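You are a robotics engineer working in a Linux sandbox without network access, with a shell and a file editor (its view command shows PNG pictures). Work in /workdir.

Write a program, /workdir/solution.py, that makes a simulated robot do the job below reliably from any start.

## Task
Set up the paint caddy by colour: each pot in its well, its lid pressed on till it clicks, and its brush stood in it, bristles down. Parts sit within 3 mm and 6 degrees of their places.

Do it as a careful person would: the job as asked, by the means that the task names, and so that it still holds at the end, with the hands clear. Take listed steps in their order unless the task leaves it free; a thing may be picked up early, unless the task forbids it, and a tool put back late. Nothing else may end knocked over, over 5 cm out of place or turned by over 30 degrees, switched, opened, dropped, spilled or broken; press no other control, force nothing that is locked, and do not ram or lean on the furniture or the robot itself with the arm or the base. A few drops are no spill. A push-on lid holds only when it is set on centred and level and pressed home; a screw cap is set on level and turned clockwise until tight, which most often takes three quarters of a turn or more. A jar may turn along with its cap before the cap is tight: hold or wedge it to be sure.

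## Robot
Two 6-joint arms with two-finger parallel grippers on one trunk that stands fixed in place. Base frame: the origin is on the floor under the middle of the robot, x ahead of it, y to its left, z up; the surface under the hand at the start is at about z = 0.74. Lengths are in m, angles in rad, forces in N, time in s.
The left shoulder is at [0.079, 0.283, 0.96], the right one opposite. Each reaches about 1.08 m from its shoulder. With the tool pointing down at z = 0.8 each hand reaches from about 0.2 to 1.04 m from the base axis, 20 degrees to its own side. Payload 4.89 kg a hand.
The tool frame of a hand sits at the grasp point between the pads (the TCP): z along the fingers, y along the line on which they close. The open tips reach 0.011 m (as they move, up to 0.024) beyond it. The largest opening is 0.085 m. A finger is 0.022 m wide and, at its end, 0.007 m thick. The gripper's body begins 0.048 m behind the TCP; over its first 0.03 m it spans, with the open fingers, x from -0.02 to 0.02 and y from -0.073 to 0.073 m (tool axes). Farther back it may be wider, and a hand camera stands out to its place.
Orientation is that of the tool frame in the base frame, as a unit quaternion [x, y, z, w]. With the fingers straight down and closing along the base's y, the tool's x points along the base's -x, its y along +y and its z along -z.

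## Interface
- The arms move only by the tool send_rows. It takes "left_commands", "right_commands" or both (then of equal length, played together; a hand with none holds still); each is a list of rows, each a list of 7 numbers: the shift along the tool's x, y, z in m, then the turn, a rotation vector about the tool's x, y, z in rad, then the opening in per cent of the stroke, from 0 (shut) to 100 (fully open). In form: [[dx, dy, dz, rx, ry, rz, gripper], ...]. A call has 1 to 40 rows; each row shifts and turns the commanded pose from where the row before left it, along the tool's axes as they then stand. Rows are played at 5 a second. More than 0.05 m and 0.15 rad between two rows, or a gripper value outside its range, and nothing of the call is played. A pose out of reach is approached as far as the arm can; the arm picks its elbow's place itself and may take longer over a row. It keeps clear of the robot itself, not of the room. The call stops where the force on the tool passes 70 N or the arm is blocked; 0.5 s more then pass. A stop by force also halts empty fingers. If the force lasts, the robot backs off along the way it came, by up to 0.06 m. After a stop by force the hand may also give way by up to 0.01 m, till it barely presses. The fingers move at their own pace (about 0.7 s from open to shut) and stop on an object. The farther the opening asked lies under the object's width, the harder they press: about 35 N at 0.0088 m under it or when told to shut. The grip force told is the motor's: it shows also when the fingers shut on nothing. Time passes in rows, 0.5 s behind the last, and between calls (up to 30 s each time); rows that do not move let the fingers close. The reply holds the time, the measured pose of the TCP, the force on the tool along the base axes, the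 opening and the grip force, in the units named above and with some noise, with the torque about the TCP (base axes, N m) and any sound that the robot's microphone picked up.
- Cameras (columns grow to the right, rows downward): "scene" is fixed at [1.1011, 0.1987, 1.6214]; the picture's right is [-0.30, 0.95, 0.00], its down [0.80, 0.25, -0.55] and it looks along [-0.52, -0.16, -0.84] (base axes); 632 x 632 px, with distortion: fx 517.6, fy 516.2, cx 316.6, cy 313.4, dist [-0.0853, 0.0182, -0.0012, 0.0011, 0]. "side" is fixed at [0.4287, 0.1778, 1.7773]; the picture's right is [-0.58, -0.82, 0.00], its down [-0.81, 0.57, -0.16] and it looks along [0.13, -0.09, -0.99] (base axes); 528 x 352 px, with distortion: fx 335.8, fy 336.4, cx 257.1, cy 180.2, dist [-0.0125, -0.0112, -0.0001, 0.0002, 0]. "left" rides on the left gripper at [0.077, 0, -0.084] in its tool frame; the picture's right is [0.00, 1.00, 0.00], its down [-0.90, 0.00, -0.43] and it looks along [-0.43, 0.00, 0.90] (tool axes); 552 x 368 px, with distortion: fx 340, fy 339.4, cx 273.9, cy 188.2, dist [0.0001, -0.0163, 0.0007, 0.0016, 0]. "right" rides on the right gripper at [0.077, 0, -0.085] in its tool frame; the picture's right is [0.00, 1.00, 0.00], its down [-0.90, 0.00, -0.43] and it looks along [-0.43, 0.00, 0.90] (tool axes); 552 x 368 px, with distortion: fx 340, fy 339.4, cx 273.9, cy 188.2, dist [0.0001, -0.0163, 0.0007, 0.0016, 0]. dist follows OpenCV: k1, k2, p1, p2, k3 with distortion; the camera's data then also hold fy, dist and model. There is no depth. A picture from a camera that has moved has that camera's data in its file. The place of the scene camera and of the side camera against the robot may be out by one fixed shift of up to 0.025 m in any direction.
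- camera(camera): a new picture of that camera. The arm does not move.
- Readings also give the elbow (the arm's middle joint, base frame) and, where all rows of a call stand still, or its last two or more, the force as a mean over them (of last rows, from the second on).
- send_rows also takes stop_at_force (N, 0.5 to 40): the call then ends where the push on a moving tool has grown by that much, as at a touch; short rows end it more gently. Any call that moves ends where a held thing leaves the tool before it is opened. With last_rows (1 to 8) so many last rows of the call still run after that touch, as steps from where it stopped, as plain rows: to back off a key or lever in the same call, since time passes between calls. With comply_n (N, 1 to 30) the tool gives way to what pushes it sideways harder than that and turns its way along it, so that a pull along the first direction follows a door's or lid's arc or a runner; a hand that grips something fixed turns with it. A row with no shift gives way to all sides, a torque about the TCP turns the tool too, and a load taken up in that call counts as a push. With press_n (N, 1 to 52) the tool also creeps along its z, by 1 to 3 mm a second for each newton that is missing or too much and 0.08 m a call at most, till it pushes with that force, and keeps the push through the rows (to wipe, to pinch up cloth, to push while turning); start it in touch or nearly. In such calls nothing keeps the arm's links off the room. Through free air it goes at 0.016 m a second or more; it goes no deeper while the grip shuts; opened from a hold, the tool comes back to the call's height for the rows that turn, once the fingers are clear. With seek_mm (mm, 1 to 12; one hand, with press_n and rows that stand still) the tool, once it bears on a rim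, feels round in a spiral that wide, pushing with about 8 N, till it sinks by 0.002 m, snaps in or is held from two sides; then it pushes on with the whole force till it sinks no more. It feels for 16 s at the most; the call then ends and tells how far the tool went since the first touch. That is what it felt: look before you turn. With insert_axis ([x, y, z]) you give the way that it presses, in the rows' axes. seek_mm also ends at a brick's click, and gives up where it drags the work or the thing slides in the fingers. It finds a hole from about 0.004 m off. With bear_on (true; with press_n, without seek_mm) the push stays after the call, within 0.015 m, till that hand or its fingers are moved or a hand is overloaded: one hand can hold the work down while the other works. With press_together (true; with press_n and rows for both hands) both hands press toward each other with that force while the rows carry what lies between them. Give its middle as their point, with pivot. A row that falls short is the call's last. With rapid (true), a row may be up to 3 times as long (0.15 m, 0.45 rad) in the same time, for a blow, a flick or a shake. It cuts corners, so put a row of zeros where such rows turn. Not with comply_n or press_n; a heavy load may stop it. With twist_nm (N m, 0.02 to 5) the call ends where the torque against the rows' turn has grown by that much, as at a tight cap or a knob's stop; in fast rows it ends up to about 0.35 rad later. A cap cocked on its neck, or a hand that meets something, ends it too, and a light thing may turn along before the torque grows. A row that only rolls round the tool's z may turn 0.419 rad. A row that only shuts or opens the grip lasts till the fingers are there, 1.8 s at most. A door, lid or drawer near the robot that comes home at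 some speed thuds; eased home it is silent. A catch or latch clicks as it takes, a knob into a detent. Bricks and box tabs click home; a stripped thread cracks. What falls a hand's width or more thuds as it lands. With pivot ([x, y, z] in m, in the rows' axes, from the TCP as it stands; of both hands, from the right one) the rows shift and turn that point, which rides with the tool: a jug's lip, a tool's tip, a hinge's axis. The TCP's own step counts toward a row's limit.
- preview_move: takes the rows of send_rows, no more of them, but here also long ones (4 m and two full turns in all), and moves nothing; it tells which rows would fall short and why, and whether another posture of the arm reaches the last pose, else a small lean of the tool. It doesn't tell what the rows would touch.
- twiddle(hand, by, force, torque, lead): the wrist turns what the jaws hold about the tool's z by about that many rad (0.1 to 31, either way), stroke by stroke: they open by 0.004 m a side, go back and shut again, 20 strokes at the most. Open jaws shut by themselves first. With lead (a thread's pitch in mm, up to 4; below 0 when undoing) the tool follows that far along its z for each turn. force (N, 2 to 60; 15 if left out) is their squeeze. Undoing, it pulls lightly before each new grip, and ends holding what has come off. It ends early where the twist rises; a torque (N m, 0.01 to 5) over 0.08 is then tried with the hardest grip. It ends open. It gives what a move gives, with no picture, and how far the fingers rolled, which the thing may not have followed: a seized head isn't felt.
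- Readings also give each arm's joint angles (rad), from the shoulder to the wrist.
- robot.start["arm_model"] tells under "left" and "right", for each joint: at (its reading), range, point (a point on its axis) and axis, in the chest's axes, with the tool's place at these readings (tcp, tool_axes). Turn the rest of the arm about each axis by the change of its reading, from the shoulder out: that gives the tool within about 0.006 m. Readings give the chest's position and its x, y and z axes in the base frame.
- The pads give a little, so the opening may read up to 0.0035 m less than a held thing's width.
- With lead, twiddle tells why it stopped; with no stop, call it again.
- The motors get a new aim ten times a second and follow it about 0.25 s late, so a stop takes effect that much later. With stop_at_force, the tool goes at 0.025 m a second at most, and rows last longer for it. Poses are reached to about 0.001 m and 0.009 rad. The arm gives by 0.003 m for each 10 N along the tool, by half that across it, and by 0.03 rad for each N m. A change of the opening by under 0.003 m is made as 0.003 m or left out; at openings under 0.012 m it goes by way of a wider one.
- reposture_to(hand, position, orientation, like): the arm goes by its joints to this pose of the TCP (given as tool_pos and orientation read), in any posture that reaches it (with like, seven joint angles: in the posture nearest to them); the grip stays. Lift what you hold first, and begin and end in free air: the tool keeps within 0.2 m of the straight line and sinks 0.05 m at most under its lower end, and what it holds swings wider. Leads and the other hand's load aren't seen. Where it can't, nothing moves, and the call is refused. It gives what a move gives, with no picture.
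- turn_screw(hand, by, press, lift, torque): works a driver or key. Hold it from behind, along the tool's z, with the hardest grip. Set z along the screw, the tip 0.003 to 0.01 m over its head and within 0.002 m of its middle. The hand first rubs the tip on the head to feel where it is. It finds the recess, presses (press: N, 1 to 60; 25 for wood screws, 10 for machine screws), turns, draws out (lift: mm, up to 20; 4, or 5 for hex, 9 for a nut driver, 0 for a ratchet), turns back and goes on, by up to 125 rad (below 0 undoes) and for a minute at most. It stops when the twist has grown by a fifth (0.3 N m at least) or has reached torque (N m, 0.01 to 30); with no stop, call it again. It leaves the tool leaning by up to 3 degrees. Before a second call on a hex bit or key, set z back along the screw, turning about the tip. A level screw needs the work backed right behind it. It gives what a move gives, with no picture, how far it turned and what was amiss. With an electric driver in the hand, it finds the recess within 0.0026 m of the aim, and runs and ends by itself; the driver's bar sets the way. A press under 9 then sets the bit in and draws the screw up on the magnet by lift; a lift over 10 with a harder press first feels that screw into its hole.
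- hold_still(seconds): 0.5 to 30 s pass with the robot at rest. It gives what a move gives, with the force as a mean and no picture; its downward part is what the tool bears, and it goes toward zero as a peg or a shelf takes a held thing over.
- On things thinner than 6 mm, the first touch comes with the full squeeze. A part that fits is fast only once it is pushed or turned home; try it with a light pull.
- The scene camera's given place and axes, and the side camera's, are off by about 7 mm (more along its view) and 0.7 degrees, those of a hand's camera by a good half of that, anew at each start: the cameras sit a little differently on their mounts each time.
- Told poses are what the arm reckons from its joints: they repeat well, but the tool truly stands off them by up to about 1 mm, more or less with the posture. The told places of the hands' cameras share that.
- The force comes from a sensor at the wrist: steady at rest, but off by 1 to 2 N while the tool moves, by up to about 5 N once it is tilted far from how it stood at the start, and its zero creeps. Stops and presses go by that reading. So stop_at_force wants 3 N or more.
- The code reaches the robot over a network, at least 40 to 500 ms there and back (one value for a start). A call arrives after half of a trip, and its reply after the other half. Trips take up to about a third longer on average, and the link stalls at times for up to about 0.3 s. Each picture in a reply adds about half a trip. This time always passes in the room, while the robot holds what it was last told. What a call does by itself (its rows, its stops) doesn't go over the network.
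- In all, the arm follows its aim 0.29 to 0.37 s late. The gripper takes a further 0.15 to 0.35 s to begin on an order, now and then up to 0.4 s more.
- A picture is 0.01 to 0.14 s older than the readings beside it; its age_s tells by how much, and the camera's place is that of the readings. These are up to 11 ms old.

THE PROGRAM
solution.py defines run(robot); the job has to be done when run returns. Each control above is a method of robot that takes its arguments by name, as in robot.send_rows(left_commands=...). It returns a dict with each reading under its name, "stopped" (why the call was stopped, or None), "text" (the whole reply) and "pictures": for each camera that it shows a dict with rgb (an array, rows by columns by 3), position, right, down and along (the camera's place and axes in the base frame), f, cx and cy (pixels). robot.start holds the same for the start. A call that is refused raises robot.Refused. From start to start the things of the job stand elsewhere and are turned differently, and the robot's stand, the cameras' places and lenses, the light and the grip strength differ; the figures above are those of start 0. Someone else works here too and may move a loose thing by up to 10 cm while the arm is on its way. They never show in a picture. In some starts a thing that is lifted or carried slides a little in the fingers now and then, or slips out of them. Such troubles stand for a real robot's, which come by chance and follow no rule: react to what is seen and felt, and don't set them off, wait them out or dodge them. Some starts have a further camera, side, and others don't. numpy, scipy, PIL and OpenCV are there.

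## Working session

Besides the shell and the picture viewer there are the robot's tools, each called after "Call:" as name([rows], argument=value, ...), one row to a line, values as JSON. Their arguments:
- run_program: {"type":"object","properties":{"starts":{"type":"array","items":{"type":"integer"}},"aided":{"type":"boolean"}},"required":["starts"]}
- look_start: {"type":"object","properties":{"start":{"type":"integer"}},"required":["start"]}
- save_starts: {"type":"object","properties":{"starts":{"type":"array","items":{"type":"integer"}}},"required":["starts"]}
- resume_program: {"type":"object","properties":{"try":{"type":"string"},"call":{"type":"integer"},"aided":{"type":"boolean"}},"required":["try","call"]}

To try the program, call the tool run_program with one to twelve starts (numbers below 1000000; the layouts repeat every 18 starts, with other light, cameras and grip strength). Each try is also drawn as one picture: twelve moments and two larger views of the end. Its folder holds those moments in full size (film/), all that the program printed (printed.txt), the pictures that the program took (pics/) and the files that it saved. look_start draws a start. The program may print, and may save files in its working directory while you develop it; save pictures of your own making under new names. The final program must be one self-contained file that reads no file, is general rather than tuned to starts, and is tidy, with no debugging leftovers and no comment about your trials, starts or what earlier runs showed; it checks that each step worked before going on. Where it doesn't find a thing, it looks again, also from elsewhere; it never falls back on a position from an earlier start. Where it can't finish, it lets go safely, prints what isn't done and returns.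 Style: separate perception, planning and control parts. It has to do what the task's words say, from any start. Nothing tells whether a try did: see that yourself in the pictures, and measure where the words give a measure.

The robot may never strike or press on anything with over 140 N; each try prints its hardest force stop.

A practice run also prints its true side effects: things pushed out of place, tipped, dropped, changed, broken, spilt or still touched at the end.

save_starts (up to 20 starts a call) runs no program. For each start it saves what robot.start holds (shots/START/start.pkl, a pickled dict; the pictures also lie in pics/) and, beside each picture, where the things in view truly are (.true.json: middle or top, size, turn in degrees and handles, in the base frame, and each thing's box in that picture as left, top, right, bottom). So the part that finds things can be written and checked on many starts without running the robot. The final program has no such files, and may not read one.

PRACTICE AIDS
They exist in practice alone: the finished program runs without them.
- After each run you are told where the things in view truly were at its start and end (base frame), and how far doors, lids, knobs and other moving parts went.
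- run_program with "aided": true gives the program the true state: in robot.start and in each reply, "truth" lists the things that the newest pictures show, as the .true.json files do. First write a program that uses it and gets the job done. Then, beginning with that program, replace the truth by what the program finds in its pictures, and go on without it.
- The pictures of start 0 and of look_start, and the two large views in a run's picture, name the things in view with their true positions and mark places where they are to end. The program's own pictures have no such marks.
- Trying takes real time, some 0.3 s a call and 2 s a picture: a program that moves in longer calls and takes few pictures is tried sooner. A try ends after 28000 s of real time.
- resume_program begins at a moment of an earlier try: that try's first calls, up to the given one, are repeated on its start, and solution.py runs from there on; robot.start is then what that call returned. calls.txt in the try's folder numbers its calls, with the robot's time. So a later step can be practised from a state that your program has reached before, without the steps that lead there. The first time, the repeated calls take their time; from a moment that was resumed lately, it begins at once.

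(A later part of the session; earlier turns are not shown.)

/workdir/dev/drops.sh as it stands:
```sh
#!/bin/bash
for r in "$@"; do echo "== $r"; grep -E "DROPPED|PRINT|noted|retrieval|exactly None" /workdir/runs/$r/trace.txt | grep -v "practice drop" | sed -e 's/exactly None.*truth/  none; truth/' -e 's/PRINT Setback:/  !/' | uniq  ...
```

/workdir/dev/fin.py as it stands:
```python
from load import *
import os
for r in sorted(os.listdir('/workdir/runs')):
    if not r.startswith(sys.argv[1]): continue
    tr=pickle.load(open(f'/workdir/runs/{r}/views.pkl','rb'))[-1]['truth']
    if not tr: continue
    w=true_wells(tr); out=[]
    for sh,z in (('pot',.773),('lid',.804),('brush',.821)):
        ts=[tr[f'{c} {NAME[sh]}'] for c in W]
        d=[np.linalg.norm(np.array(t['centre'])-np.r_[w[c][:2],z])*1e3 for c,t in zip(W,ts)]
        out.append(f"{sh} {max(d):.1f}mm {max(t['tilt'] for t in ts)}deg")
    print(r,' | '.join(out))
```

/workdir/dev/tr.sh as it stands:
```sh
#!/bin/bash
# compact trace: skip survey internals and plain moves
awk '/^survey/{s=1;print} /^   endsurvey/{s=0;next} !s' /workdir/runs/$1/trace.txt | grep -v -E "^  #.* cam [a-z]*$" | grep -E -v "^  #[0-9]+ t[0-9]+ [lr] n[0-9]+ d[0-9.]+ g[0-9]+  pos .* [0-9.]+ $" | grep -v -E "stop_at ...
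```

Call:
run_program(starts=[60,61,62,63,64,65,66,67], aided=true)

```text
start 60: the program ran to its end; ended at 1031 s after 656 calls; force stops 0; side effects: none; picture: runs/020_start60/film.png
truly, at the start (base frame, m): paint caddy middle [0.72, 0.035, 0.753], turned -93.0 degrees; red paint pot middle [0.572, 0.228, 0.767], turned 48.0 degrees; red chubby brush middle [0.85, -0.313, 0.817], turned -118.0 degrees; yellow paint pot middle [0.799, 0.361, 0.767], turned -71.0 degrees; yellow chubby brush middle [0.912, -0.196, 0.817], turned -118.0 degrees; blue paint pot middle [0.559, -0.078, 0.767], turned 21.0 degrees; blue chubby brush middle [0.871, -0.274, 0.817], turned -118.0 degrees; orange paint pot middle [0.67, 0.265, 0.767], turned -10.0 degrees; orange chubby brush middle [0.83, -0.352, 0.817], turned -118.0 degrees; green paint pot middle [0.561, 0.321, 0.767], turned -53.0 degrees; green chubby brush middle [0.891, -0.235, 0.817], turned -118.0 degrees; red funnel lid middle [0.726, -0.273, 0.751], turned 160.0 degrees; yellow funnel lid middle [0.685, -0.181, 0.751], turned 29.0 degrees; blue funnel lid middle [0.771, 0.264, 0.751], turned 67.0 degrees; orange funnel lid middle [0.625, -0.297, 0.751], turned -118.0 degrees; green funnel lid middle [0.627, 0.465, 0.751], turned -34.0 degrees
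truly, at the end (base frame, m): paint caddy middle [0.721, 0.035, 0.753], turned -93.0 degrees; red paint pot middle [0.762, 0.12, 0.773], turned 65.0 degrees; red chubby brush middle [0.761, 0.119, 0.821], turned -148.0 degrees; yellow paint pot middle [0.758, 0.033, 0.773], turned -178.0 degrees; yellow chubby brush middle [0.758, 0.032, 0.821], turned -147.0 degrees; blue paint pot middle [0.754, -0.055, 0.773], turned 30.0 degrees; blue chubby brush middle [0.754, -0.056, 0.821], turned -155.0 degrees; orange paint pot middle [0.684, 0.081, 0.773], turned -25.0 degrees; orange chubby brush middle [0.683, 0.081, 0.821], turned -115.0 degrees; green paint pot middle [0.68, -0.007, 0.773], turned -86.0 degrees; green chubby brush middle [0.679, -0.007, 0.821], turned -95.0 degrees; red funnel lid middle [0.762, 0.12, 0.804], turned -155.0 degrees; yellow funnel lid middle [0.758, 0.033, 0.804], turned 37.0 degrees; blue funnel lid middle [0.754, -0.055, 0.804], turned 38.0 degrees; orange funnel lid middle [0.684, 0.081, 0.804], turned -87.0 degrees; green funnel lid middle [0.679, -0.007, 0.805], turned -83.0 degrees
Setback: the yellow pot is no longer between the fingers.
Setback: the yellow pot has slipped (practice drop).
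Setback: the orange brush has slipped (practice drop).
The caddy is set up.
calls 656 robot time 1031.2 cpu 56

start 61: the program ran to its end; ended at 1548 s after 805 calls; force stops 0; side effects: none; picture: runs/020_start61/film.png
truly, at the start (base frame, m): paint caddy middle [0.617, 0.048, 0.753], turned -6.0 degrees; red paint pot middle [0.458, 0.235, 0.767], turned 61.0 degrees; red chubby brush middle [0.815, -0.331, 0.817], turned -85.0 degrees; yellow paint pot middle [0.718, 0.326, 0.767], turned 64.0 degrees; yellow chubby brush middle [0.805, -0.2, 0.817], turned -85.0 degrees; blue paint pot middle [0.502, -0.127, 0.767], turned -40.0 degrees; blue chubby brush middle [0.812, -0.287, 0.817], turned -85.0 degrees; orange paint pot middle [0.587, 0.202, 0.767], turned 166.0 degrees; orange chubby brush middle [0.819, -0.375, 0.817], turned -85.0 degrees; green paint pot middle [0.594, 0.301, 0.767], turned -161.0 degrees; green chubby brush middle [0.808, -0.243, 0.817], turned -85.0 degrees; red funnel lid middle [0.697, -0.249, 0.751], turned -2.0 degrees; yellow funnel lid middle [0.652, -0.113, 0.751], turned -173.0 degrees; blue funnel lid middle [0.693, 0.198, 0.751], turned -133.0 degrees; orange funnel lid middle [0.591, -0.251, 0.751], turned -153.0 degrees; green funnel lid middle [0.582, 0.397, 0.751], turned 119.0 degrees
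truly, at the end (base frame, m): paint caddy middle [0.617, 0.047, 0.753], turned -6.0 degrees; red paint pot middle [0.535, 0.094, 0.773], turned 47.0 degrees; red chubby brush middle [0.535, 0.093, 0.821], turned -48.0 degrees; yellow paint pot middle [0.622, 0.083, 0.773], turned 41.0 degrees; yellow chubby brush middle [0.622, 0.082, 0.821], turned -63.0 degrees; blue paint pot middle [0.709, 0.075, 0.773], turned -44.0 degrees; blue chubby brush middle [0.708, 0.075, 0.821], turned 173.0 degrees; orange paint pot middle [0.569, 0.014, 0.773], turned 151.0 degrees; orange chubby brush middle [0.569, 0.014, 0.821], turned -170.0 degrees; green paint pot middle [0.658, 0.005, 0.773], turned -63.0 degrees; green chubby brush middle [0.658, 0.004, 0.821], turned 20.0 degrees; red funnel lid middle [0.535, 0.094, 0.804], turned 50.0 degrees; yellow funnel lid middle [0.622, 0.083, 0.804], turned -132.0 degrees; blue funnel lid middle [0.709, 0.075, 0.804], turned -103.0 degrees; orange funnel lid middle [0.569, 0.014, 0.804], turned -123.0 degrees; green funnel lid middle [0.658, 0.005, 0.804], turned 96.0 degrees
Setback: the blue pot has slipped (practice drop).
Setback: the green pot has slipped (practice drop).
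Setback: the yellow lid has slipped (practice drop).
Setback: the blue brush has slipped (practice drop).
Setback: the orange brush has slipped (practice drop).
The caddy is set up.
calls 805 robot time 1547.4 cpu 92

start 62: the program ran to its end; ended at 1254 s after 781 calls; force stops 0; side effects: none; picture: runs/020_start62/film.png
truly, at the start (base frame, m): paint caddy middle [0.682, 0.143, 0.753], turned 180.0 degrees; red paint pot middle [0.472, 0.139, 0.767], turned 20.0 degrees; red chubby brush middle [0.762, -0.165, 0.817], turned -88.0 degrees; yellow paint pot middle [0.756, 0.419, 0.767], turned -40.0 degrees; yellow chubby brush middle [0.758, -0.033, 0.817], turned -88.0 degrees; blue paint pot middle [0.552, -0.092, 0.767], turned -13.0 degrees; blue chubby brush middle [0.761, -0.121, 0.817], turned -88.0 degrees; orange paint pot middle [0.558, 0.323, 0.767], turned -35.0 degrees; orange chubby brush middle [0.763, -0.209, 0.817], turned -88.0 degrees; green paint pot middle [0.642, 0.34, 0.767], turned -102.0 degrees; green chubby brush middle [0.759, -0.077, 0.817], turned -88.0 degrees; red funnel lid middle [0.674, -0.201, 0.751], turned 145.0 degrees; yellow funnel lid middle [0.658, -0.071, 0.751], turned -153.0 degrees; blue funnel lid middle [0.752, 0.329, 0.751], turned 3.0 degrees; orange funnel lid middle [0.528, -0.187, 0.751], turned -52.0 degrees; green funnel lid middle [0.504, 0.409, 0.751], turned -162.0 degrees
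truly, at the end (base frame, m): paint caddy middle [0.682, 0.143, 0.753], turned 180.0 degrees; red paint pot middle [0.771, 0.106, 0.773], turned 21.0 degrees; red chubby brush middle [0.771, 0.106, 0.821], turned -27.0 degrees; yellow paint pot middle [0.683, 0.107, 0.773], turned -83.0 degrees; yellow chubby brush middle [0.745, 0.083, 0.773], turned 25.0 degrees; blue paint pot middle [0.593, 0.106, 0.773], turned 10.0 degrees; blue chubby brush middle [0.595, 0.107, 0.821], turned 112.0 degrees; orange paint pot middle [0.727, 0.181, 0.773], turned -42.0 degrees; orange chubby brush middle [0.726, 0.181, 0.821], turned -66.0 degrees; green paint pot middle [0.639, 0.182, 0.773], turned -117.0 degrees; green chubby brush middle [0.639, 0.181, 0.821], turned -153.0 degrees; red funnel lid middle [0.771, 0.106, 0.804], turned 159.0 degrees; yellow funnel lid middle [0.683, 0.107, 0.804], turned -52.0 degrees; blue funnel lid middle [0.593, 0.106, 0.804], turned 4.0 degrees; orange funnel lid middle [0.727, 0.181, 0.804], turned -15.0 degrees; green funnel lid middle [0.639, 0.182, 0.804], turned 175.0 degrees
Setback: the red pot has slipped (practice drop).
Setback: the yellow lid has slipped (practice drop).
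Setback: the red brush has slipped (practice drop).
Setback: the yellow brush has slipped (practice drop).
Setback: the yellow brush can't be gripped where it was seen.
Setback: the yellow brush can't be gripped where it was seen.
Setback: the blue brush has slipped (practice drop).
Setback: the yellow brush can't be gripped where it was seen.
Setback: the yellow brush can't be gripped where it was seen.
Setback: the yellow brush can't be gripped where it was seen.
Setback: the yellow brush can't be gripped where it was seen.
Not done: yellow brush.
calls 781 robot time 1254.2 cpu 81

start 63: the program ran to its end; ended at 1020 s after 649 calls; force stops 0; side effects: none; picture: runs/020_start63/film.png
truly, at the start (base frame, m): paint caddy middle [0.696, 0.018, 0.753], turned -15.0 degrees; red paint pot middle [0.564, 0.184, 0.767], turned 89.0 degrees; red chubby brush middle [0.813, -0.318, 0.817], turned -105.0 degrees; yellow paint pot middle [0.782, 0.35, 0.767], turned 84.0 degrees; yellow chubby brush middle [0.848, -0.191, 0.817], turned -105.0 degrees; blue paint pot middle [0.52, -0.16, 0.767], turned 92.0 degrees; blue chubby brush middle [0.825, -0.276, 0.817], turned -105.0 degrees; orange paint pot middle [0.65, 0.27, 0.767], turned 154.0 degrees; orange chubby brush middle [0.802, -0.36, 0.817], turned -105.0 degrees; green paint pot middle [0.54, 0.4, 0.767], turned -115.0 degrees; green chubby brush middle [0.836, -0.233, 0.817], turned -105.0 degrees; red funnel lid middle [0.716, -0.325, 0.751], turned 15.0 degrees; yellow funnel lid middle [0.621, -0.173, 0.751], turned -57.0 degrees; blue funnel lid middle [0.8, 0.227, 0.751], turned -2.0 degrees; orange funnel lid middle [0.538, -0.29, 0.751], turned 5.0 degrees; green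 funnel lid middle [0.557, 0.281, 0.751], turned -180.0 degrees
truly, at the end (base frame, m): paint caddy middle [0.696, 0.019, 0.753], turned -16.0 degrees; red paint pot middle [0.621, 0.078, 0.773], turned 88.0 degrees; red chubby brush middle [0.621, 0.078, 0.821], turned -8.0 degrees; yellow paint pot middle [0.706, 0.054, 0.773], turned 54.0 degrees; yellow chubby brush middle [0.707, 0.054, 0.821], turned -82.0 degrees; blue paint pot middle [0.791, 0.03, 0.773], turned 113.0 degrees; blue chubby brush middle [0.79, 0.03, 0.821], turned -158.0 degrees; orange paint pot middle [0.644, -0.005, 0.773], turned 123.0 degrees; orange chubby brush middle [0.642, -0.005, 0.821], turned -158.0 degrees; green paint pot middle [0.728, -0.029, 0.773], turned -153.0 degrees; green chubby brush middle [0.727, -0.029, 0.821], turned 100.0 degrees; red funnel lid middle [0.621, 0.078, 0.804], turned 45.0 degrees; yellow funnel lid middle [0.706, 0.054, 0.804], turned -42.0 degrees; blue funnel lid middle [0.791, 0.03, 0.804], turned -12.0 degrees; orange funnel lid middle [0.644, -0.005, 0.804], turned 28.0 degrees; green funnel lid middle [0.728, -0.029, 0.804], turned 158.0 degrees
Setback: the blue lid has slipped (practice drop).
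Setback: the green brush has slipped (practice drop).
Setback: the red brush has slipped (practice drop).
Setback: the red brush has slipped out of the fingers.
The caddy is set up.
calls 649 robot time 1020.0 cpu 58

start 64: the program ran to its end; ended at 1485 s after 916 calls; force stops 0; side effects: none; picture: runs/020_start64/film.png
truly, at the start (base frame, m): paint caddy middle [0.767, 0.034, 0.753], turned -92.0 degrees; red paint pot middle [0.64, 0.115, 0.767], turned 95.0 degrees; red chubby brush middle [0.957, -0.309, 0.817], turned -81.0 degrees; yellow paint pot middle [0.926, 0.334, 0.767], turned 124.0 degrees; yellow chubby brush middle [0.937, -0.179, 0.817], turned -81.0 degrees; blue paint pot middle [0.646, -0.166, 0.767], turned 176.0 degrees; blue chubby brush middle [0.951, -0.266, 0.817], turned -81.0 degrees; orange paint pot middle [0.787, 0.242, 0.767], turned -18.0 degrees; orange chubby brush middle [0.964, -0.353, 0.817], turned -81.0 degrees; green paint pot middle [0.73, 0.367, 0.767], turned -124.0 degrees; green chubby brush middle [0.944, -0.222, 0.817], turned -81.0 degrees; red funnel lid middle [0.825, -0.288, 0.751], turned 109.0 degrees; yellow funnel lid middle [0.728, -0.222, 0.751], turned -83.0 degrees; blue funnel lid middle [0.927, 0.178, 0.751], turned 130.0 degrees; orange funnel lid middle [0.66, -0.381, 0.751], turned 23.0 degrees; green funnel lid middle [0.637, 0.356, 0.751], turned -27.0 degrees
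truly, at the end (base frame, m): paint caddy middle [0.767, 0.034, 0.753], turned -92.0 degrees; red paint pot middle [0.808, 0.121, 0.773], turned 95.0 degrees; red chubby brush middle [0.808, 0.121, 0.821], turned -119.0 degrees; yellow paint pot middle [0.805, 0.033, 0.773], turned 67.0 degrees; yellow chubby brush middle [0.76, 0.007, 0.774], turned -178.0 degrees; blue paint pot middle [0.801, -0.056, 0.773], turned -175.0 degrees; blue chubby brush middle [0.801, -0.057, 0.821], turned -134.0 degrees; orange paint pot middle [0.731, 0.08, 0.773], turned -38.0 degrees; orange chubby brush middle [0.73, 0.08, 0.821], turned -51.0 degrees; green paint pot middle [0.727, -0.008, 0.773], turned -152.0 degrees; green chubby brush middle [0.728, -0.008, 0.821], turned -177.0 degrees; red funnel lid middle [0.808, 0.121, 0.804], turned 139.0 degrees; yellow funnel lid middle [0.805, 0.033, 0.804], turned 128.0 degrees; blue funnel lid middle [0.801, -0.056, 0.804], turned 123.0 degrees; orange funnel lid middle [0.731, 0.08, 0.804], turned 60.0 degrees; green funnel lid middle [0.727, -0.008, 0.804], turned -57.0 degrees
Setback: the yellow pot has slipped (practice drop).
Setback: the yellow pot or something else is in the fingers' way.
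Setback: the yellow pot is no longer between the fingers.
Setback: the yellow pot is no longer between the fingers.
Setback: the yellow pot is no longer between the fingers.
Setback: the yellow pot is no longer between the fingers.
Setback: the yellow pot is no longer between the fingers.
Setback: the yellow pot is no longer between the fingers.
Setback: the yellow pot is no longer between the fingers.
Setback: the green lid has slipped (practice drop).
Setback: the green brush has slipped (practice drop).
Setback: the yellow brush has slipped (practice drop).
Setback: the yellow brush can't be gripped where it was seen.
Setback: the yellow brush can't be gripped where it was seen.
Setback: the yellow brush can't be gripped where it was seen.
Setback: the yellow brush can't be gripped where it was seen.
Not done: yellow brush.
calls 916 robot time 1484.8 cpu 99

start 65: the program ran to its end; ended at 1085 s after 697 calls; force stops 0; side effects: none; picture: runs/020_start65/film.png
truly, at the start (base frame, m): paint caddy middle [0.715, 0.031, 0.753], turned 178.0 degrees; red paint pot middle [0.698, 0.206, 0.767], turned 67.0 degrees; red chubby brush middle [0.775, -0.26, 0.817], turned -108.0 degrees; yellow paint pot middle [0.714, 0.491, 0.767], turned 61.0 degrees; yellow chubby brush middle [0.816, -0.134, 0.817], turned -108.0 degrees; blue paint pot middle [0.507, -0.127, 0.767], turned -108.0 degrees; blue chubby brush middle [0.788, -0.218, 0.817], turned -108.0 degrees; orange paint pot middle [0.703, 0.312, 0.767], turned -128.0 degrees; orange chubby brush middle [0.761, -0.302, 0.817], turned -108.0 degrees; green paint pot middle [0.617, 0.453, 0.767], turned -134.0 degrees; green chubby brush middle [0.802, -0.176, 0.817], turned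 -108.0 degrees; red funnel lid middle [0.637, -0.236, 0.751], turned 95.0 degrees; yellow funnel lid middle [0.622, -0.134, 0.751], turned 120.0 degrees; blue funnel lid middle [0.807, 0.286, 0.751], turned 96.0 degrees; orange funnel lid middle [0.514, -0.281, 0.751], turned -75.0 degrees; green funnel lid middle [0.528, 0.27, 0.751], turned -20.0 degrees
truly, at the end (base frame, m): paint caddy middle [0.718, 0.031, 0.753], turned 178.0 degrees; red paint pot middle [0.805, -0.008, 0.773], turned 55.0 degrees; red chubby brush middle [0.808, -0.007, 0.821], turned -29.0 degrees; yellow paint pot middle [0.716, -0.006, 0.773], turned 26.0 degrees; yellow chubby brush middle [0.718, -0.008, 0.821], turned -145.0 degrees; blue paint pot middle [0.628, -0.003, 0.773], turned -94.0 degrees; blue chubby brush middle [0.627, -0.003, 0.821], turned -20.0 degrees; orange paint pot middle [0.763, 0.068, 0.773], turned -139.0 degrees; orange chubby brush middle [0.764, 0.069, 0.821], turned -85.0 degrees; green paint pot middle [0.675, 0.071, 0.773], turned -168.0 degrees; green chubby brush middle [0.675, 0.071, 0.821], turned 120.0 degrees; red funnel lid middle [0.805, -0.008, 0.804], turned 151.0 degrees; yellow funnel lid middle [0.716, -0.006, 0.804], turned 129.0 degrees; blue funnel lid middle [0.628, -0.003, 0.804], turned 87.0 degrees; orange funnel lid middle [0.763, 0.068, 0.804], turned -75.0 degrees; green funnel lid middle [0.675, 0.071, 0.804], turned -39.0 degrees
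Setback: the red brush has slipped out of the fingers.
Setback: the right hand has met something on its way.
Setback: the green brush has slipped (practice drop).
Setback: the blue brush has slipped (practice drop).
The caddy is set up.
calls 697 robot time 1084.8 cpu 68

start 66: the program ran to its end; ended at 901 s after 587 calls; force stops 0; side effects: none; picture: runs/020_start66/film.png
truly, at the start (base frame, m): paint caddy middle [0.73, 0.04, 0.753], turned 6.0 degrees; red paint pot middle [0.646, 0.337, 0.767], turned -59.0 degrees; red chubby brush middle [0.94, -0.286, 0.817], turned -71.0 degrees; yellow paint pot middle [0.89, 0.408, 0.767], turned -147.0 degrees; yellow chubby brush middle [0.897, -0.161, 0.817], turned -71.0 degrees; blue paint pot middle [0.65, -0.157, 0.767], turned -18.0 degrees; blue chubby brush middle [0.925, -0.245, 0.817], turned -71.0 degrees; orange paint pot middle [0.744, 0.213, 0.767], turned 123.0 degrees; orange chubby brush middle [0.954, -0.328, 0.817], turned -71.0 degrees; green paint pot middle [0.831, 0.327, 0.767], turned 167.0 degrees; green chubby brush middle [0.911, -0.203, 0.817], turned -71.0 degrees; red funnel lid middle [0.801, -0.293, 0.751], turned 22.0 degrees; yellow funnel lid middle [0.807, -0.138, 0.751], turned -149.0 degrees; blue funnel lid middle [0.936, 0.234, 0.751], turned -85.0 degrees; orange funnel lid middle [0.644, -0.305, 0.751], turned -45.0 degrees; green funnel lid middle [0.708, 0.458, 0.751], turned -159.0 degrees
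truly, at the end (base frame, m): paint caddy middle [0.73, 0.04, 0.753], turned 6.0 degrees; red paint pot middle [0.639, 0.069, 0.773], turned -143.0 degrees; red chubby brush middle [0.638, 0.069, 0.821], turned -41.0 degrees; yellow paint pot middle [0.728, 0.078, 0.773], turned -169.0 degrees; yellow chubby brush middle [0.727, 0.078, 0.821], turned -56.0 degrees; blue paint pot middle [0.815, 0.086, 0.773], turned -1.0 degrees; blue chubby brush middle [0.816, 0.086, 0.821], turned 11.0 degrees; orange paint pot middle [0.692, -0.002, 0.773], turned 108.0 degrees; orange chubby brush middle [0.691, -0.002, 0.821], turned -3.0 degrees; green paint pot middle [0.779, 0.007, 0.773], turned 144.0 degrees; green chubby brush middle [0.781, 0.005, 0.821], turned -115.0 degrees; red funnel lid middle [0.639, 0.069, 0.804], turned 29.0 degrees; yellow funnel lid middle [0.728, 0.078, 0.804], turned -164.0 degrees; blue funnel lid middle [0.816, 0.086, 0.805], turned -93.0 degrees; orange funnel lid middle [0.692, -0.002, 0.804], turned -18.0 degrees; green funnel lid middle [0.779, 0.007, 0.804], turned -178.0 degrees
Setback: the red pot has slipped (practice drop).
Setback: the green lid or something else is in the fingers' way.
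Setback: the green brush has slipped (practice drop).
The caddy is set up.
calls 587 robot time 900.9 cpu 51

start 67: the program ran to its end; ended at 1167 s after 717 calls; force stops 0; side effects: none; picture: runs/020_start67/film.png
truly, at the start (base frame, m): paint caddy middle [0.7, -0.078, 0.753], turned -90.0 degrees; red paint pot middle [0.565, 0.023, 0.767], turned 132.0 degrees; red chubby brush middle [0.892, -0.399, 0.817], turned -82.0 degrees; yellow paint pot middle [0.911, 0.356, 0.767], turned 58.0 degrees; yellow chubby brush middle [0.873, -0.268, 0.817], turned -82.0 degrees; blue paint pot middle [0.57, -0.234, 0.767], turned 8.0 degrees; blue chubby brush middle [0.886, -0.355, 0.817], turned -82.0 degrees; orange paint pot middle [0.624, 0.137, 0.767], turned -75.0 degrees; orange chubby brush middle [0.898, -0.442, 0.817], turned -82.0 degrees; green paint pot middle [0.793, 0.37, 0.767], turned -20.0 degrees; green chubby brush middle [0.879, -0.312, 0.817], turned -82.0 degrees; red funnel lid middle [0.754, -0.424, 0.751], turned -175.0 degrees; yellow funnel lid middle [0.73, -0.305, 0.751], turned -72.0 degrees; blue funnel lid middle [0.816, 0.141, 0.751], turned 152.0 degrees; orange funnel lid middle [0.618, -0.361, 0.751], turned -22.0 degrees; green funnel lid middle [0.607, 0.33, 0.751], turned -172.0 degrees
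truly, at the end (base frame, m): paint caddy middle [0.701, -0.078, 0.753], turned -90.0 degrees; red paint pot middle [0.738, 0.011, 0.773], turned 124.0 degrees; red chubby brush middle [0.738, 0.011, 0.821], turned 32.0 degrees; yellow paint pot middle [0.739, -0.077, 0.773], turned -7.0 degrees; yellow chubby brush middle [0.738, -0.077, 0.821], turned 8.0 degrees; blue paint pot middle [0.739, -0.165, 0.773], turned 8.0 degrees; blue chubby brush middle [0.738, -0.166, 0.821], turned -137.0 degrees; orange paint pot middle [0.663, -0.033, 0.773], turned -89.0 degrees; orange chubby brush middle [0.663, -0.033, 0.821], turned -52.0 degrees; green paint pot middle [0.663, -0.123, 0.773], turned -58.0 degrees; green chubby brush middle [0.663, -0.124, 0.821], turned -67.0 degrees; red funnel lid middle [0.738, 0.011, 0.804], turned -137.0 degrees; yellow funnel lid middle [0.739, -0.077, 0.804], turned -50.0 degrees; blue funnel lid middle [0.739, -0.166, 0.805], turned 107.0 degrees; orange funnel lid middle [0.663, -0.033, 0.804], turned 9.0 degrees; green funnel lid middle [0.663, -0.123, 0.804], turned 150.0 degrees
Setback: the yellow pot has slipped (practice drop).
Setback: the yellow pot is no longer between the fingers.
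Setback: the blue lid has slipped (practice drop).
Setback: the blue brush has slipped (practice drop).
The caddy is set up.
calls 717 robot time 1166.5 cpu 73
```

```bash
cd /workdir/dev; python fin.py 020; ./drops.sh 020_start62 020_start64 020_start65
```

```text
020_start60 pot 1.6mm 0deg | lid 2.2mm 0deg | brush 2.6mm 1deg
020_start61 pot 1.8mm 0deg | lid 1.8mm 0deg | brush 2.3mm 1deg
020_start62 pot 1.6mm 0deg | lid 1.6mm 0deg | brush 82.4mm 87deg
020_start63 pot 1.2mm 0deg | lid 1.2mm 0deg | brush 1.3mm 0deg
020_start64 pot 0.9mm 0deg | lid 0.9mm 0deg | brush 69.4mm 88deg
020_start65 pot 1.3mm 0deg | lid 1.3mm 0deg | brush 4.0mm 7deg
020_start66 pot 2.1mm 0deg | lid 2.6mm 0deg | brush 3.9mm 4deg
020_start67 pot 1.3mm 0deg | lid 1.3mm 0deg | brush 2.0mm 0deg
== 020_start62
   DROPPED red pot near [0.591 0.124 0.799]
     none; truth ([0.494, 0.135, 0.767], 'tilt', 0, 'yaw', 21.0)
   noted red pot [0.493 0.134 0.768] [ 0.   -0.01  1.  ] loose err [-0.7, -1.2, 1.0] true_tilt 0
   noted red lid [0.77  0.107 0.804] [0. 0. 1.] placed err [-1.4, 1.0, 0.0] true_tilt 0
   noted orange lid [0.726 0.18  0.804] [0. 0. 1.] placed err [-0.9, -1.0, 0.0] true_tilt 0
   DROPPED yellow lid near [0.705 0.051 0.829]
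   noted yellow lid [0.693 0.034 0.751] [ 0.01 -0.    1.  ] loose err [-0.9, -0.9, 0.3] true_tilt 0
   noted yellow lid [0.682 0.106 0.804] [0. 0. 1.] placed err [-1.5, -0.1, 0.0] true_tilt 0
   noted green lid [0.638 0.18  0.804] [0. 0. 1.] placed err [-1.3, -1.9, 0.0] true_tilt 0
   noted blue lid [0.594 0.105 0.804] [0. 0. 1.] placed err [-0.1, -1.6, 0.0] true_tilt 0
   DROPPED red brush near [ 0.766 -0.013  0.911]
   noted red brush [ 0.817 -0.049  0.747] [ 0.2   0.98 -0.02] astray err [-1.3, 2.2, -1.3] true_tilt 88
   retrieval left lean 13 slant 78 then ([0.624, 0.38, 0.749], 90)
   noted red brush [0.621 0.379 0.746] [0.9  0.44 0.05] astray err [-0.6, -1.6, -0.6] true_tilt 89
   retrieval left lean 45 slant 42 then None
   DROPPED yellow brush near [0.696 0.116 0.836]
   noted yellow brush [0.743 0.083 0.774] [-0.44  0.89  0.1 ] astray err [-2.4, 0.3, 1.5] true_tilt 87
  ! the yellow brush can't be gripped where it was seen.
   noted yellow brush [0.743 0.083 0.773] [-0.44  0.89  0.09] astray err [-2.1, 0.1, 0.2] true_tilt 87
  ! the yellow brush can't be gripped where it was seen.
   DROPPED blue brush near [0.605 0.118 0.835]
   noted blue brush [0.648 0.084 0.774] [-0.27  0.96  0.05] astray err [-1.5, 0.9, 0.9] true_tilt 87
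   retrieval right lean 17 slant 100 then ([0.604, -0.3, 0.748], 90)
   noted blue brush [ 0.602 -0.3    0.747] [ 0.99 -0.13  0.02] astray err [-0.5, 0.7, -0.5] true_tilt 89
   retrieval right lean 52 slant 37 then None
   noted yellow brush [0.743 0.083 0.774] [-0.44  0.89  0.09] astray err [-2.2, 0.1, 0.8] true_tilt 87
  ! the yellow brush can't be gripped where it was seen.
   noted yellow brush [0.743 0.083 0.773] [-0.44  0.89  0.07] astray err [-2.2, -0.3, 0.4] true_tilt 87
  ! the yellow brush can't be gripped where it was seen.
   noted yellow brush [0.743 0.083 0.773] [-0.44  0.9   0.08] astray err [-2.0, -0.4, 0.1] true_tilt 87
  ! the yellow brush can't be gripped where it was seen.
   noted yellow brush [0.743 0.083 0.774] [-0.44  0.89  0.08] astray err [-2.3, 0.1, 0.5] true_tilt 87
  ! the yellow brush can't be gripped where it was seen.
PRINT Not done: yellow brush.
== 020_start64
   DROPPED yellow pot near [0.866 0.139 0.828]
     none; truth ([0.828, 0.251, 0.765], 'tilt', 90, 'yaw', -92.0)
   noted yellow pot [0.826 0.252 0.765] [-1.    0.05  0.06] astray err [-2.4, 0.8, 0.2] true_tilt 90
   retrieval left lean 39 slant 48 then ([0.838, 0.44, 0.768], 0)
  ! the yellow pot or something else is in the fingers' way.
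   noted yellow pot [0.826 0.252 0.765] [-1.    0.04  0.04] astray err [-2.1, 0.6, -0.1] true_tilt 90
   retrieval left lean 39 slant 49 then ([0.838, 0.44, 0.768], 0)
  ! the yellow pot is no longer between the fingers.
   noted yellow pot [0.826 0.252 0.765] [-1.    0.05  0.06] astray err [-2.4, 0.9, 0.3] true_tilt 90
   retrieval left lean 39 slant 48 then ([0.838, 0.44, 0.768], 0)
  ! the yellow pot is no longer between the fingers.
   noted yellow pot [0.826 0.252 0.765] [-1.    0.05  0.05] astray err [-2.1, 0.8, 0.0] true_tilt 90
   retrieval left lean 39 slant 48 then ([0.838, 0.44, 0.768], 0)
  ! the yellow pot is no longer between the fingers.
   noted yellow pot [0.826 0.252 0.765] [-1.    0.05  0.06] astray err [-2.3, 0.8, -0.0] true_tilt 90
   retrieval left lean 39 slant 48 then ([0.838, 0.44, 0.768], 0)
  ! the yellow pot is no longer between the fingers.
   noted yellow pot [0.826 0.252 0.765] [-1.    0.05  0.05] astray err [-2.3, 0.7, 0.1] true_tilt 90
   retrieval left lean 39 slant 48 then ([0.838, 0.44, 0.768], 0)
  ! the yellow pot is no longer between the fingers.
   noted yellow pot [0.825 0.252 0.766] [-1.    0.06  0.07] astray err [-2.6, 0.8, 0.5] true_tilt 90
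   retrieval left lean 39 slant 47 then ([0.838, 0.44, 0.768], 0)
  ! the yellow pot is no longer between the fingers.
   noted yellow pot [0.826 0.252 0.765] [-1.    0.05  0.05] astray err [-2.2, 0.8, 0.1] true_tilt 90
   retrieval left lean 39 slant 48 then ([0.838, 0.44, 0.768], 0)
  ! the yellow pot is no longer between the fingers.
   noted red lid [0.808 0.122 0.804] [0. 0. 1.] placed err [-1.0, 1.4, 0.0] true_tilt 1
   noted blue lid [ 0.801 -0.055  0.804] [0. 0. 1.] placed err [-0.9, 0.7, 0.0] true_tilt 0
   noted orange lid [0.732 0.081 0.804] [0. 0. 1.] placed err [0.7, 0.7, 0.0] true_tilt 0
   DROPPED green lid near [0.636 0.358 0.86 ]
   noted green lid [0.635 0.373 0.751] [-0.   -0.02  1.  ] loose err [-0.8, 0.5, 0.2] true_tilt 0
   noted green lid [ 0.726 -0.008  0.804] [0. 0. 1.] placed err [-2.8, 0.4, 0.0] true_tilt 0
   DROPPED green brush near [ 0.722 -0.012  0.835]
     none; truth ([0.594, -0.181, 0.748], 'tilt', 88, 'yaw', -126.0)
   noted green brush [ 0.595 -0.18   0.747] [-0.72  0.7   0.04] astray err [1.4, 0.7, -1.4] true_tilt 88
   retrieval right lean 52 slant 36 then None
   noted yellow pot [0.827 0.252 0.766] [-1.    0.04 -0.01] astray err [-0.9, 0.8, 0.6] true_tilt 90
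   retrieval left lean 39 slant 52 then ([0.698, 0.32, 0.768], 0)
   noted yellow pot [0.7   0.321 0.768] [ 0. -0.  1.] loose err [-0.3, 0.9, 1.2] true_tilt 0
   noted yellow lid [0.805 0.033 0.804] [0. 0. 1.] placed err [0.5, -1.2, 0.0] true_tilt 0
   DROPPED yellow brush near [0.782 0.05  0.86 ]
     none; truth ([0.76, 0.007, 0.774], 'tilt', 88, 'yaw', -178.0)
   noted yellow brush [0.762 0.007 0.773] [-0.03 -1.   -0.06] astray err [1.8, 0.3, -1.2] true_tilt 88
  ! the yellow brush can't be gripped where it was seen.
     none; truth ([0.76, 0.007, 0.774], 'tilt', 88, 'yaw', -178.0)
   noted yellow brush [0.762 0.007 0.772] [-0.07 -1.    0.05] astray err [1.9, -0.4, -1.5] true_tilt 88
  ! the yellow brush can't be gripped where it was seen.
   noted yellow brush [0.762 0.007 0.769] [-0.08 -0.99  0.08] astray err [2.3, -0.0, -4.5] true_tilt 88
  ! the yellow brush can't be gripped where it was seen.
   noted yellow brush [0.762 0.007 0.771] [-0.07 -1.    0.06] astray err [2.3, 0.2, -3.5] true_tilt 88
  ! the yellow brush can't be gripped where it was seen.
PRINT Not done: yellow brush.
== 020_start65
   noted red lid [ 0.803 -0.009  0.804] [0. 0. 1.] placed err [0.6, 0.2, 0.0] true_tilt 0
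   noted orange lid [0.762 0.068 0.804] [0. 0. 1.] placed err [0.9, 0.1, 0.0] true_tilt 0
   noted yellow lid [ 0.716 -0.005  0.804] [0. 0. 1.] placed err [0.5, 1.2, 0.0] true_tilt 0
   noted green lid [0.672 0.071 0.804] [0. 0. 1.] placed err [-1.7, 0.4, 0.0] true_tilt 0
   noted blue lid [ 0.626 -0.001  0.804] [0. 0. 1.] placed err [-0.8, 1.7, 0.0] true_tilt 0
  ! the red brush has slipped out of the fingers.
   noted red brush [ 0.747 -0.099  0.748] [ 0.89  0.45 -0.  ] astray err [2.6, 1.0, 0.2] true_tilt 88
   retrieval right lean 6 slant 96 then ([0.592, -0.3, 0.749], 90)
   noted red brush [ 0.588 -0.295  0.748] [ 0.67 -0.74  0.02] astray err [1.7, 1.0, 1.1] true_tilt 89
   retrieval right lean 52 slant 38 then None
  ! the right hand has met something on its way.
   DROPPED green brush near [0.688 0.08  0.836]
     none; truth ([0.718, 0.136, 0.765], 'tilt', 105, 'yaw', 155.0)
   noted green brush [0.718 0.137 0.766] [ 0.26  0.92 -0.29] astray err [-0.0, 0.9, 0.9] true_tilt 105
   retrieval left lean 19 slant 87 then ([0.612, 0.3, 0.749], 90)
   noted green brush [0.613 0.3   0.747] [ 1.   -0.01  0.02] astray err [0.9, 1.0, 0.5] true_tilt 89
   retrieval left lean 52 slant 37 then None
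   DROPPED blue brush near [0.641 0.003 0.835]
   noted blue brush [ 0.69  -0.029  0.773] [-0.29  0.96  0.05] astray err [1.0, 2.1, 0.4] true_tilt 87
   retrieval right lean 17 slant 100 then ([0.592, -0.3, 0.748], 90)
   noted blue brush [ 0.615 -0.288  0.747] [0.77 0.63 0.01] astray err [2.6, 1.4, 0.3] true_tilt 89
   retrieval right lean 45 slant 44 then None
PRINT The caddy is set up.
```

```bash
cd /workdir/dev; ./tr.sh 020_start65 170 | awk '/^install red brush/{p=1} /^install orange brush/{p=0} p' | head -90
```

```text
install red brush
hover red brush
   grip right lean 9 roll 1.19 gap 26.1 err [1.7, 1.0, 0.0] true_tilt 0
   grasped o0.55 m0.00 x0.00 tilt 3.6 slant 9
insert right
aim right
  #365 t533 r n6 d160.4 g0  pos [0.7551, -0.057, 0.9722] F [-0.2, -1.0, -0.7] w 0.0 29.2 heard: thud, thud STOP r4 the held thing left the tool
PRINT Setback: the red brush has slipped out of the fingers.
search red brush
   looked [0.755, -0.057, 0.78] 4
   exactly red brush truth ([0.744, -0.1, 0.748], 'tilt', 88, 'yaw', -61.0)
   noted red brush [ 0.747 -0.099  0.748] [ 0.89  0.45 -0.  ] astray err [2.6, 1.0, 0.2] true_tilt 88
retrieve red brush
   retrieval right lean 6 slant 96 then ([0.592, -0.3, 0.749], 90)
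   grasped o0.77 m0.00 x0.00 tilt 88. slant 96
set_down right  red brush
  #390 t582 r n18 d69.9 g0 sf4 pos [0.5818, -0.2918, 0.7668] F [-0.4, -1.4, -0.9] w 0.0129 37.5 STOP r18 FORCE
search red brush
   looked [0.592, -0.301, 0.763] 4
   exactly red brush truth ([0.586, -0.296, 0.747], 'tilt', 89, 'yaw', -136.0)
   noted red brush [ 0.588 -0.295  0.748] [ 0.67 -0.74  0.02] astray err [1.7, 1.0, 1.1] true_tilt 89
retrieve red brush
   retrieval right lean 52 slant 38 then None
   grasped o0.93 m0.00 x0.00 tilt 87. slant 38
insert right
aim right
   held in tool [-10.0, -1.7, 13.2] tilt 5.1 err [-5.1, -1.9, 8.7] true_tilt 1
   goal [0.8047, -0.0075, 0.749] err [2.7, 1.5, 0.0] true_tilt 0
  #422 t639 r n1 d4.6 g0 sf5 pos [0.7883, -0.0111, 0.9467] F [-0.9, -0.6, 1.1] w 0.0168 37.2 STOP r1 FORCE
PRINT Setback: the right hand has met something on its way.
insert right
aim right
   held in tool [-4.8, -1.4, 14.2] tilt 7.5 err [-2.7, -1.7, 3.9] true_tilt 5
   held in tool [-4.8, -1.1, 12.2] tilt 1.2 err [-3.7, -1.9, 6.8] true_tilt 3
   goal [0.8044, -0.0076, 0.749] err [2.4, 1.4, 0.0] true_tilt 0
   lined up: foot-goal [0.2, 0.2, 70.0] tilt 0.2
  #435 t652 r n25 d60.0 g0 sf6 pos [0.7941, -0.0101, 0.942] F [-0.9, -0.2, -0.2] w 0.0164 37.6 STOP r6 FORCE
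aim right
   held in tool [-3.2, -1.3, 16.0] tilt 3.3 err [-0.3, -0.2, 2.4] true_tilt 2
   goal [0.8048, -0.0074, 0.749] err [2.8, 1.6, 0.0] true_tilt 0
   lined up: foot-goal [0.6, -0.1, 70.3] tilt 0.2
  #445 t667 r n25 d60.3 g0 sf6 pos [0.794, -0.0095, 0.891] F [-1.1, -0.8, -0.6] w 0.0164 37.2 
  #446 t670 r n17 d20.0 g0 sf6 pos [0.7938, -0.0099, 0.8855] F [-0.3, -0.5, 0.9] w 0.0164 37.4 STOP r9 FORCE
confirm right red brush
   placed? red brush False 1 err [-0.2, 0.6, -1.0] true_tilt 6
   placed? red brush True 1 err [-0.2, 0.6, -1.0] true_tilt 6
```

```bash
cd /workdir/runs; for r in $(ls | grep -E "^0(0[5-9]|1|2)"); do [ -f $r/trace.txt ] && awk -v r=$r '/^install/{cur=$2" "$3} /^   grasped/{n=0; tot=0} /^  #[0-9]+ t/{n++; last=$0} /PRINT Setback.*(slipped out|has slipped\.)/{print r, cur, "call", n, "after grasp:", last; want=1} want&&/exactly/{print "      ", $0; want=0}' $r/trace.txt; done | sed -e 's/F \[.*heard/heard/' | cut -c1-190; ls | wc -l
```

```text
014_start0 yellow lid call 1 after grasp:   #232 t327 l n5 d120.3 g0  pos [0.5902, -0.2123, 0.915] heard: thud stopped in row 5 (left hand): the held thing left the tool
          exactly yellow lid o0.97 m0.00 x0.00 tilt 179.1 err [1.3, -1.9, -2.9] true_tilt 0 o0.97 m1.00 x0.00 tilt 0.6 err [1.3, -1.8, -0.5] true_tilt 0
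015_start10 green brush call 2 after grasp:   #1338 t2190 r n9 d249.9 g0  pos [0.7764, -0.0996, 0.9955] heard: thud stopped in row 7 (right hand): the held thing left the tool
          exactly None o0.95 m0.00 x0.00 tilt 0.0 err [-0.1, 1.6, -0.0] true_tilt 0 o0.88 m0.00 x0.00 tilt 1.4 err [-35.2, 400.8, 67.7] true_tilt 89
015_start14 orange lid call 1 after grasp:   #803 t1198 r n5 d123.0 g0  pos [0.6644, -0.2408, 0.899] F [-0.2, 0.9, 0.0] w 0.0446 1.3 stopped in row 5 (right hand): the held thing left the to
          exactly orange lid o0.96 m0.00 x0.00 tilt 178.6 err [-0.9, 0.6, -2.4] true_tilt 0 o0.98 m0.99 x0.01 tilt 0.9 err [-1.0, 0.6, -0.2] true_tilt 0
018_start36 orange brush call 125 after grasp:   #644 t1068 r n3 d60.0 g0  pos [0.7382, -0.3356, 0.9413] F [-0.2, 0.5, -0.8] w 0.0 28.8 stopped in row 3 (right hand): the held thing left the
          exactly orange brush truth ([0.737, -0.333, 0.817], 'tilt', 4, 'yaw', -80.0)
018_start38 orange lid call 2 after grasp:   #345 t532 r n13 d385.2 g0  pos [0.6825, -0.2492, 0.8693] heard: thud stopped in row 5 (right hand): the held thing left the tool
          exactly orange lid truth ([0.661, -0.297, 0.751], 'tilt', 0, 'yaw', 136.0)
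018_start38 yellow brush call 2 after grasp:   #482 t745 r n6 d174.0 g0  pos [0.8906, -0.0672, 0.9708] heard: thud stopped in row 6 (right hand): the held thing left the tool
          exactly None truth ([0.844, -0.111, 0.748], 'tilt', 88, 'yaw', -104.0)
018_start41 yellow brush call 8 after grasp:   #1345 t1895 r n6 d169.8 g0  pos [0.7465, -0.2511, 1.1627] heard: thud stopped in row 6 (right hand): the held thing left the tool
          exactly None truth ([0.684, -0.261, 0.748], 'tilt', 88, 'yaw', -88.0)
019_start56 yellow lid call 1 after grasp:   #313 t535 r n4 d90.0 g0  pos [0.8387, -0.1847, 0.8833] F [0.3, 0.3, -0.2] w 0.0178 2.1 stopped in row 4 (right hand): the held thing left the too
          exactly yellow lid truth ([0.84, -0.176, 0.751], 'tilt', 0, 'yaw', 156.0)
020_start63 red brush call 2 after grasp:   #588 t919 l n34 d128.2 g0  pos [0.6294, 0.2299, 0.9624] heard: thud, thud stopped in row 19 (left hand): the held thing left the tool
          exactly red brush truth ([0.627, 0.23, 0.748], 'tilt', 88, 'yaw', 150.0)
020_start65 red brush call 3 after grasp:   #365 t533 r n6 d160.4 g0  pos [0.7551, -0.057, 0.9722] heard: thud, thud stopped in row 4 (right hand): the held thing left the tool
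          exactly red brush truth ([0.744, -0.1, 0.748], 'tilt', 88, 'yaw', -61.0)
61
```

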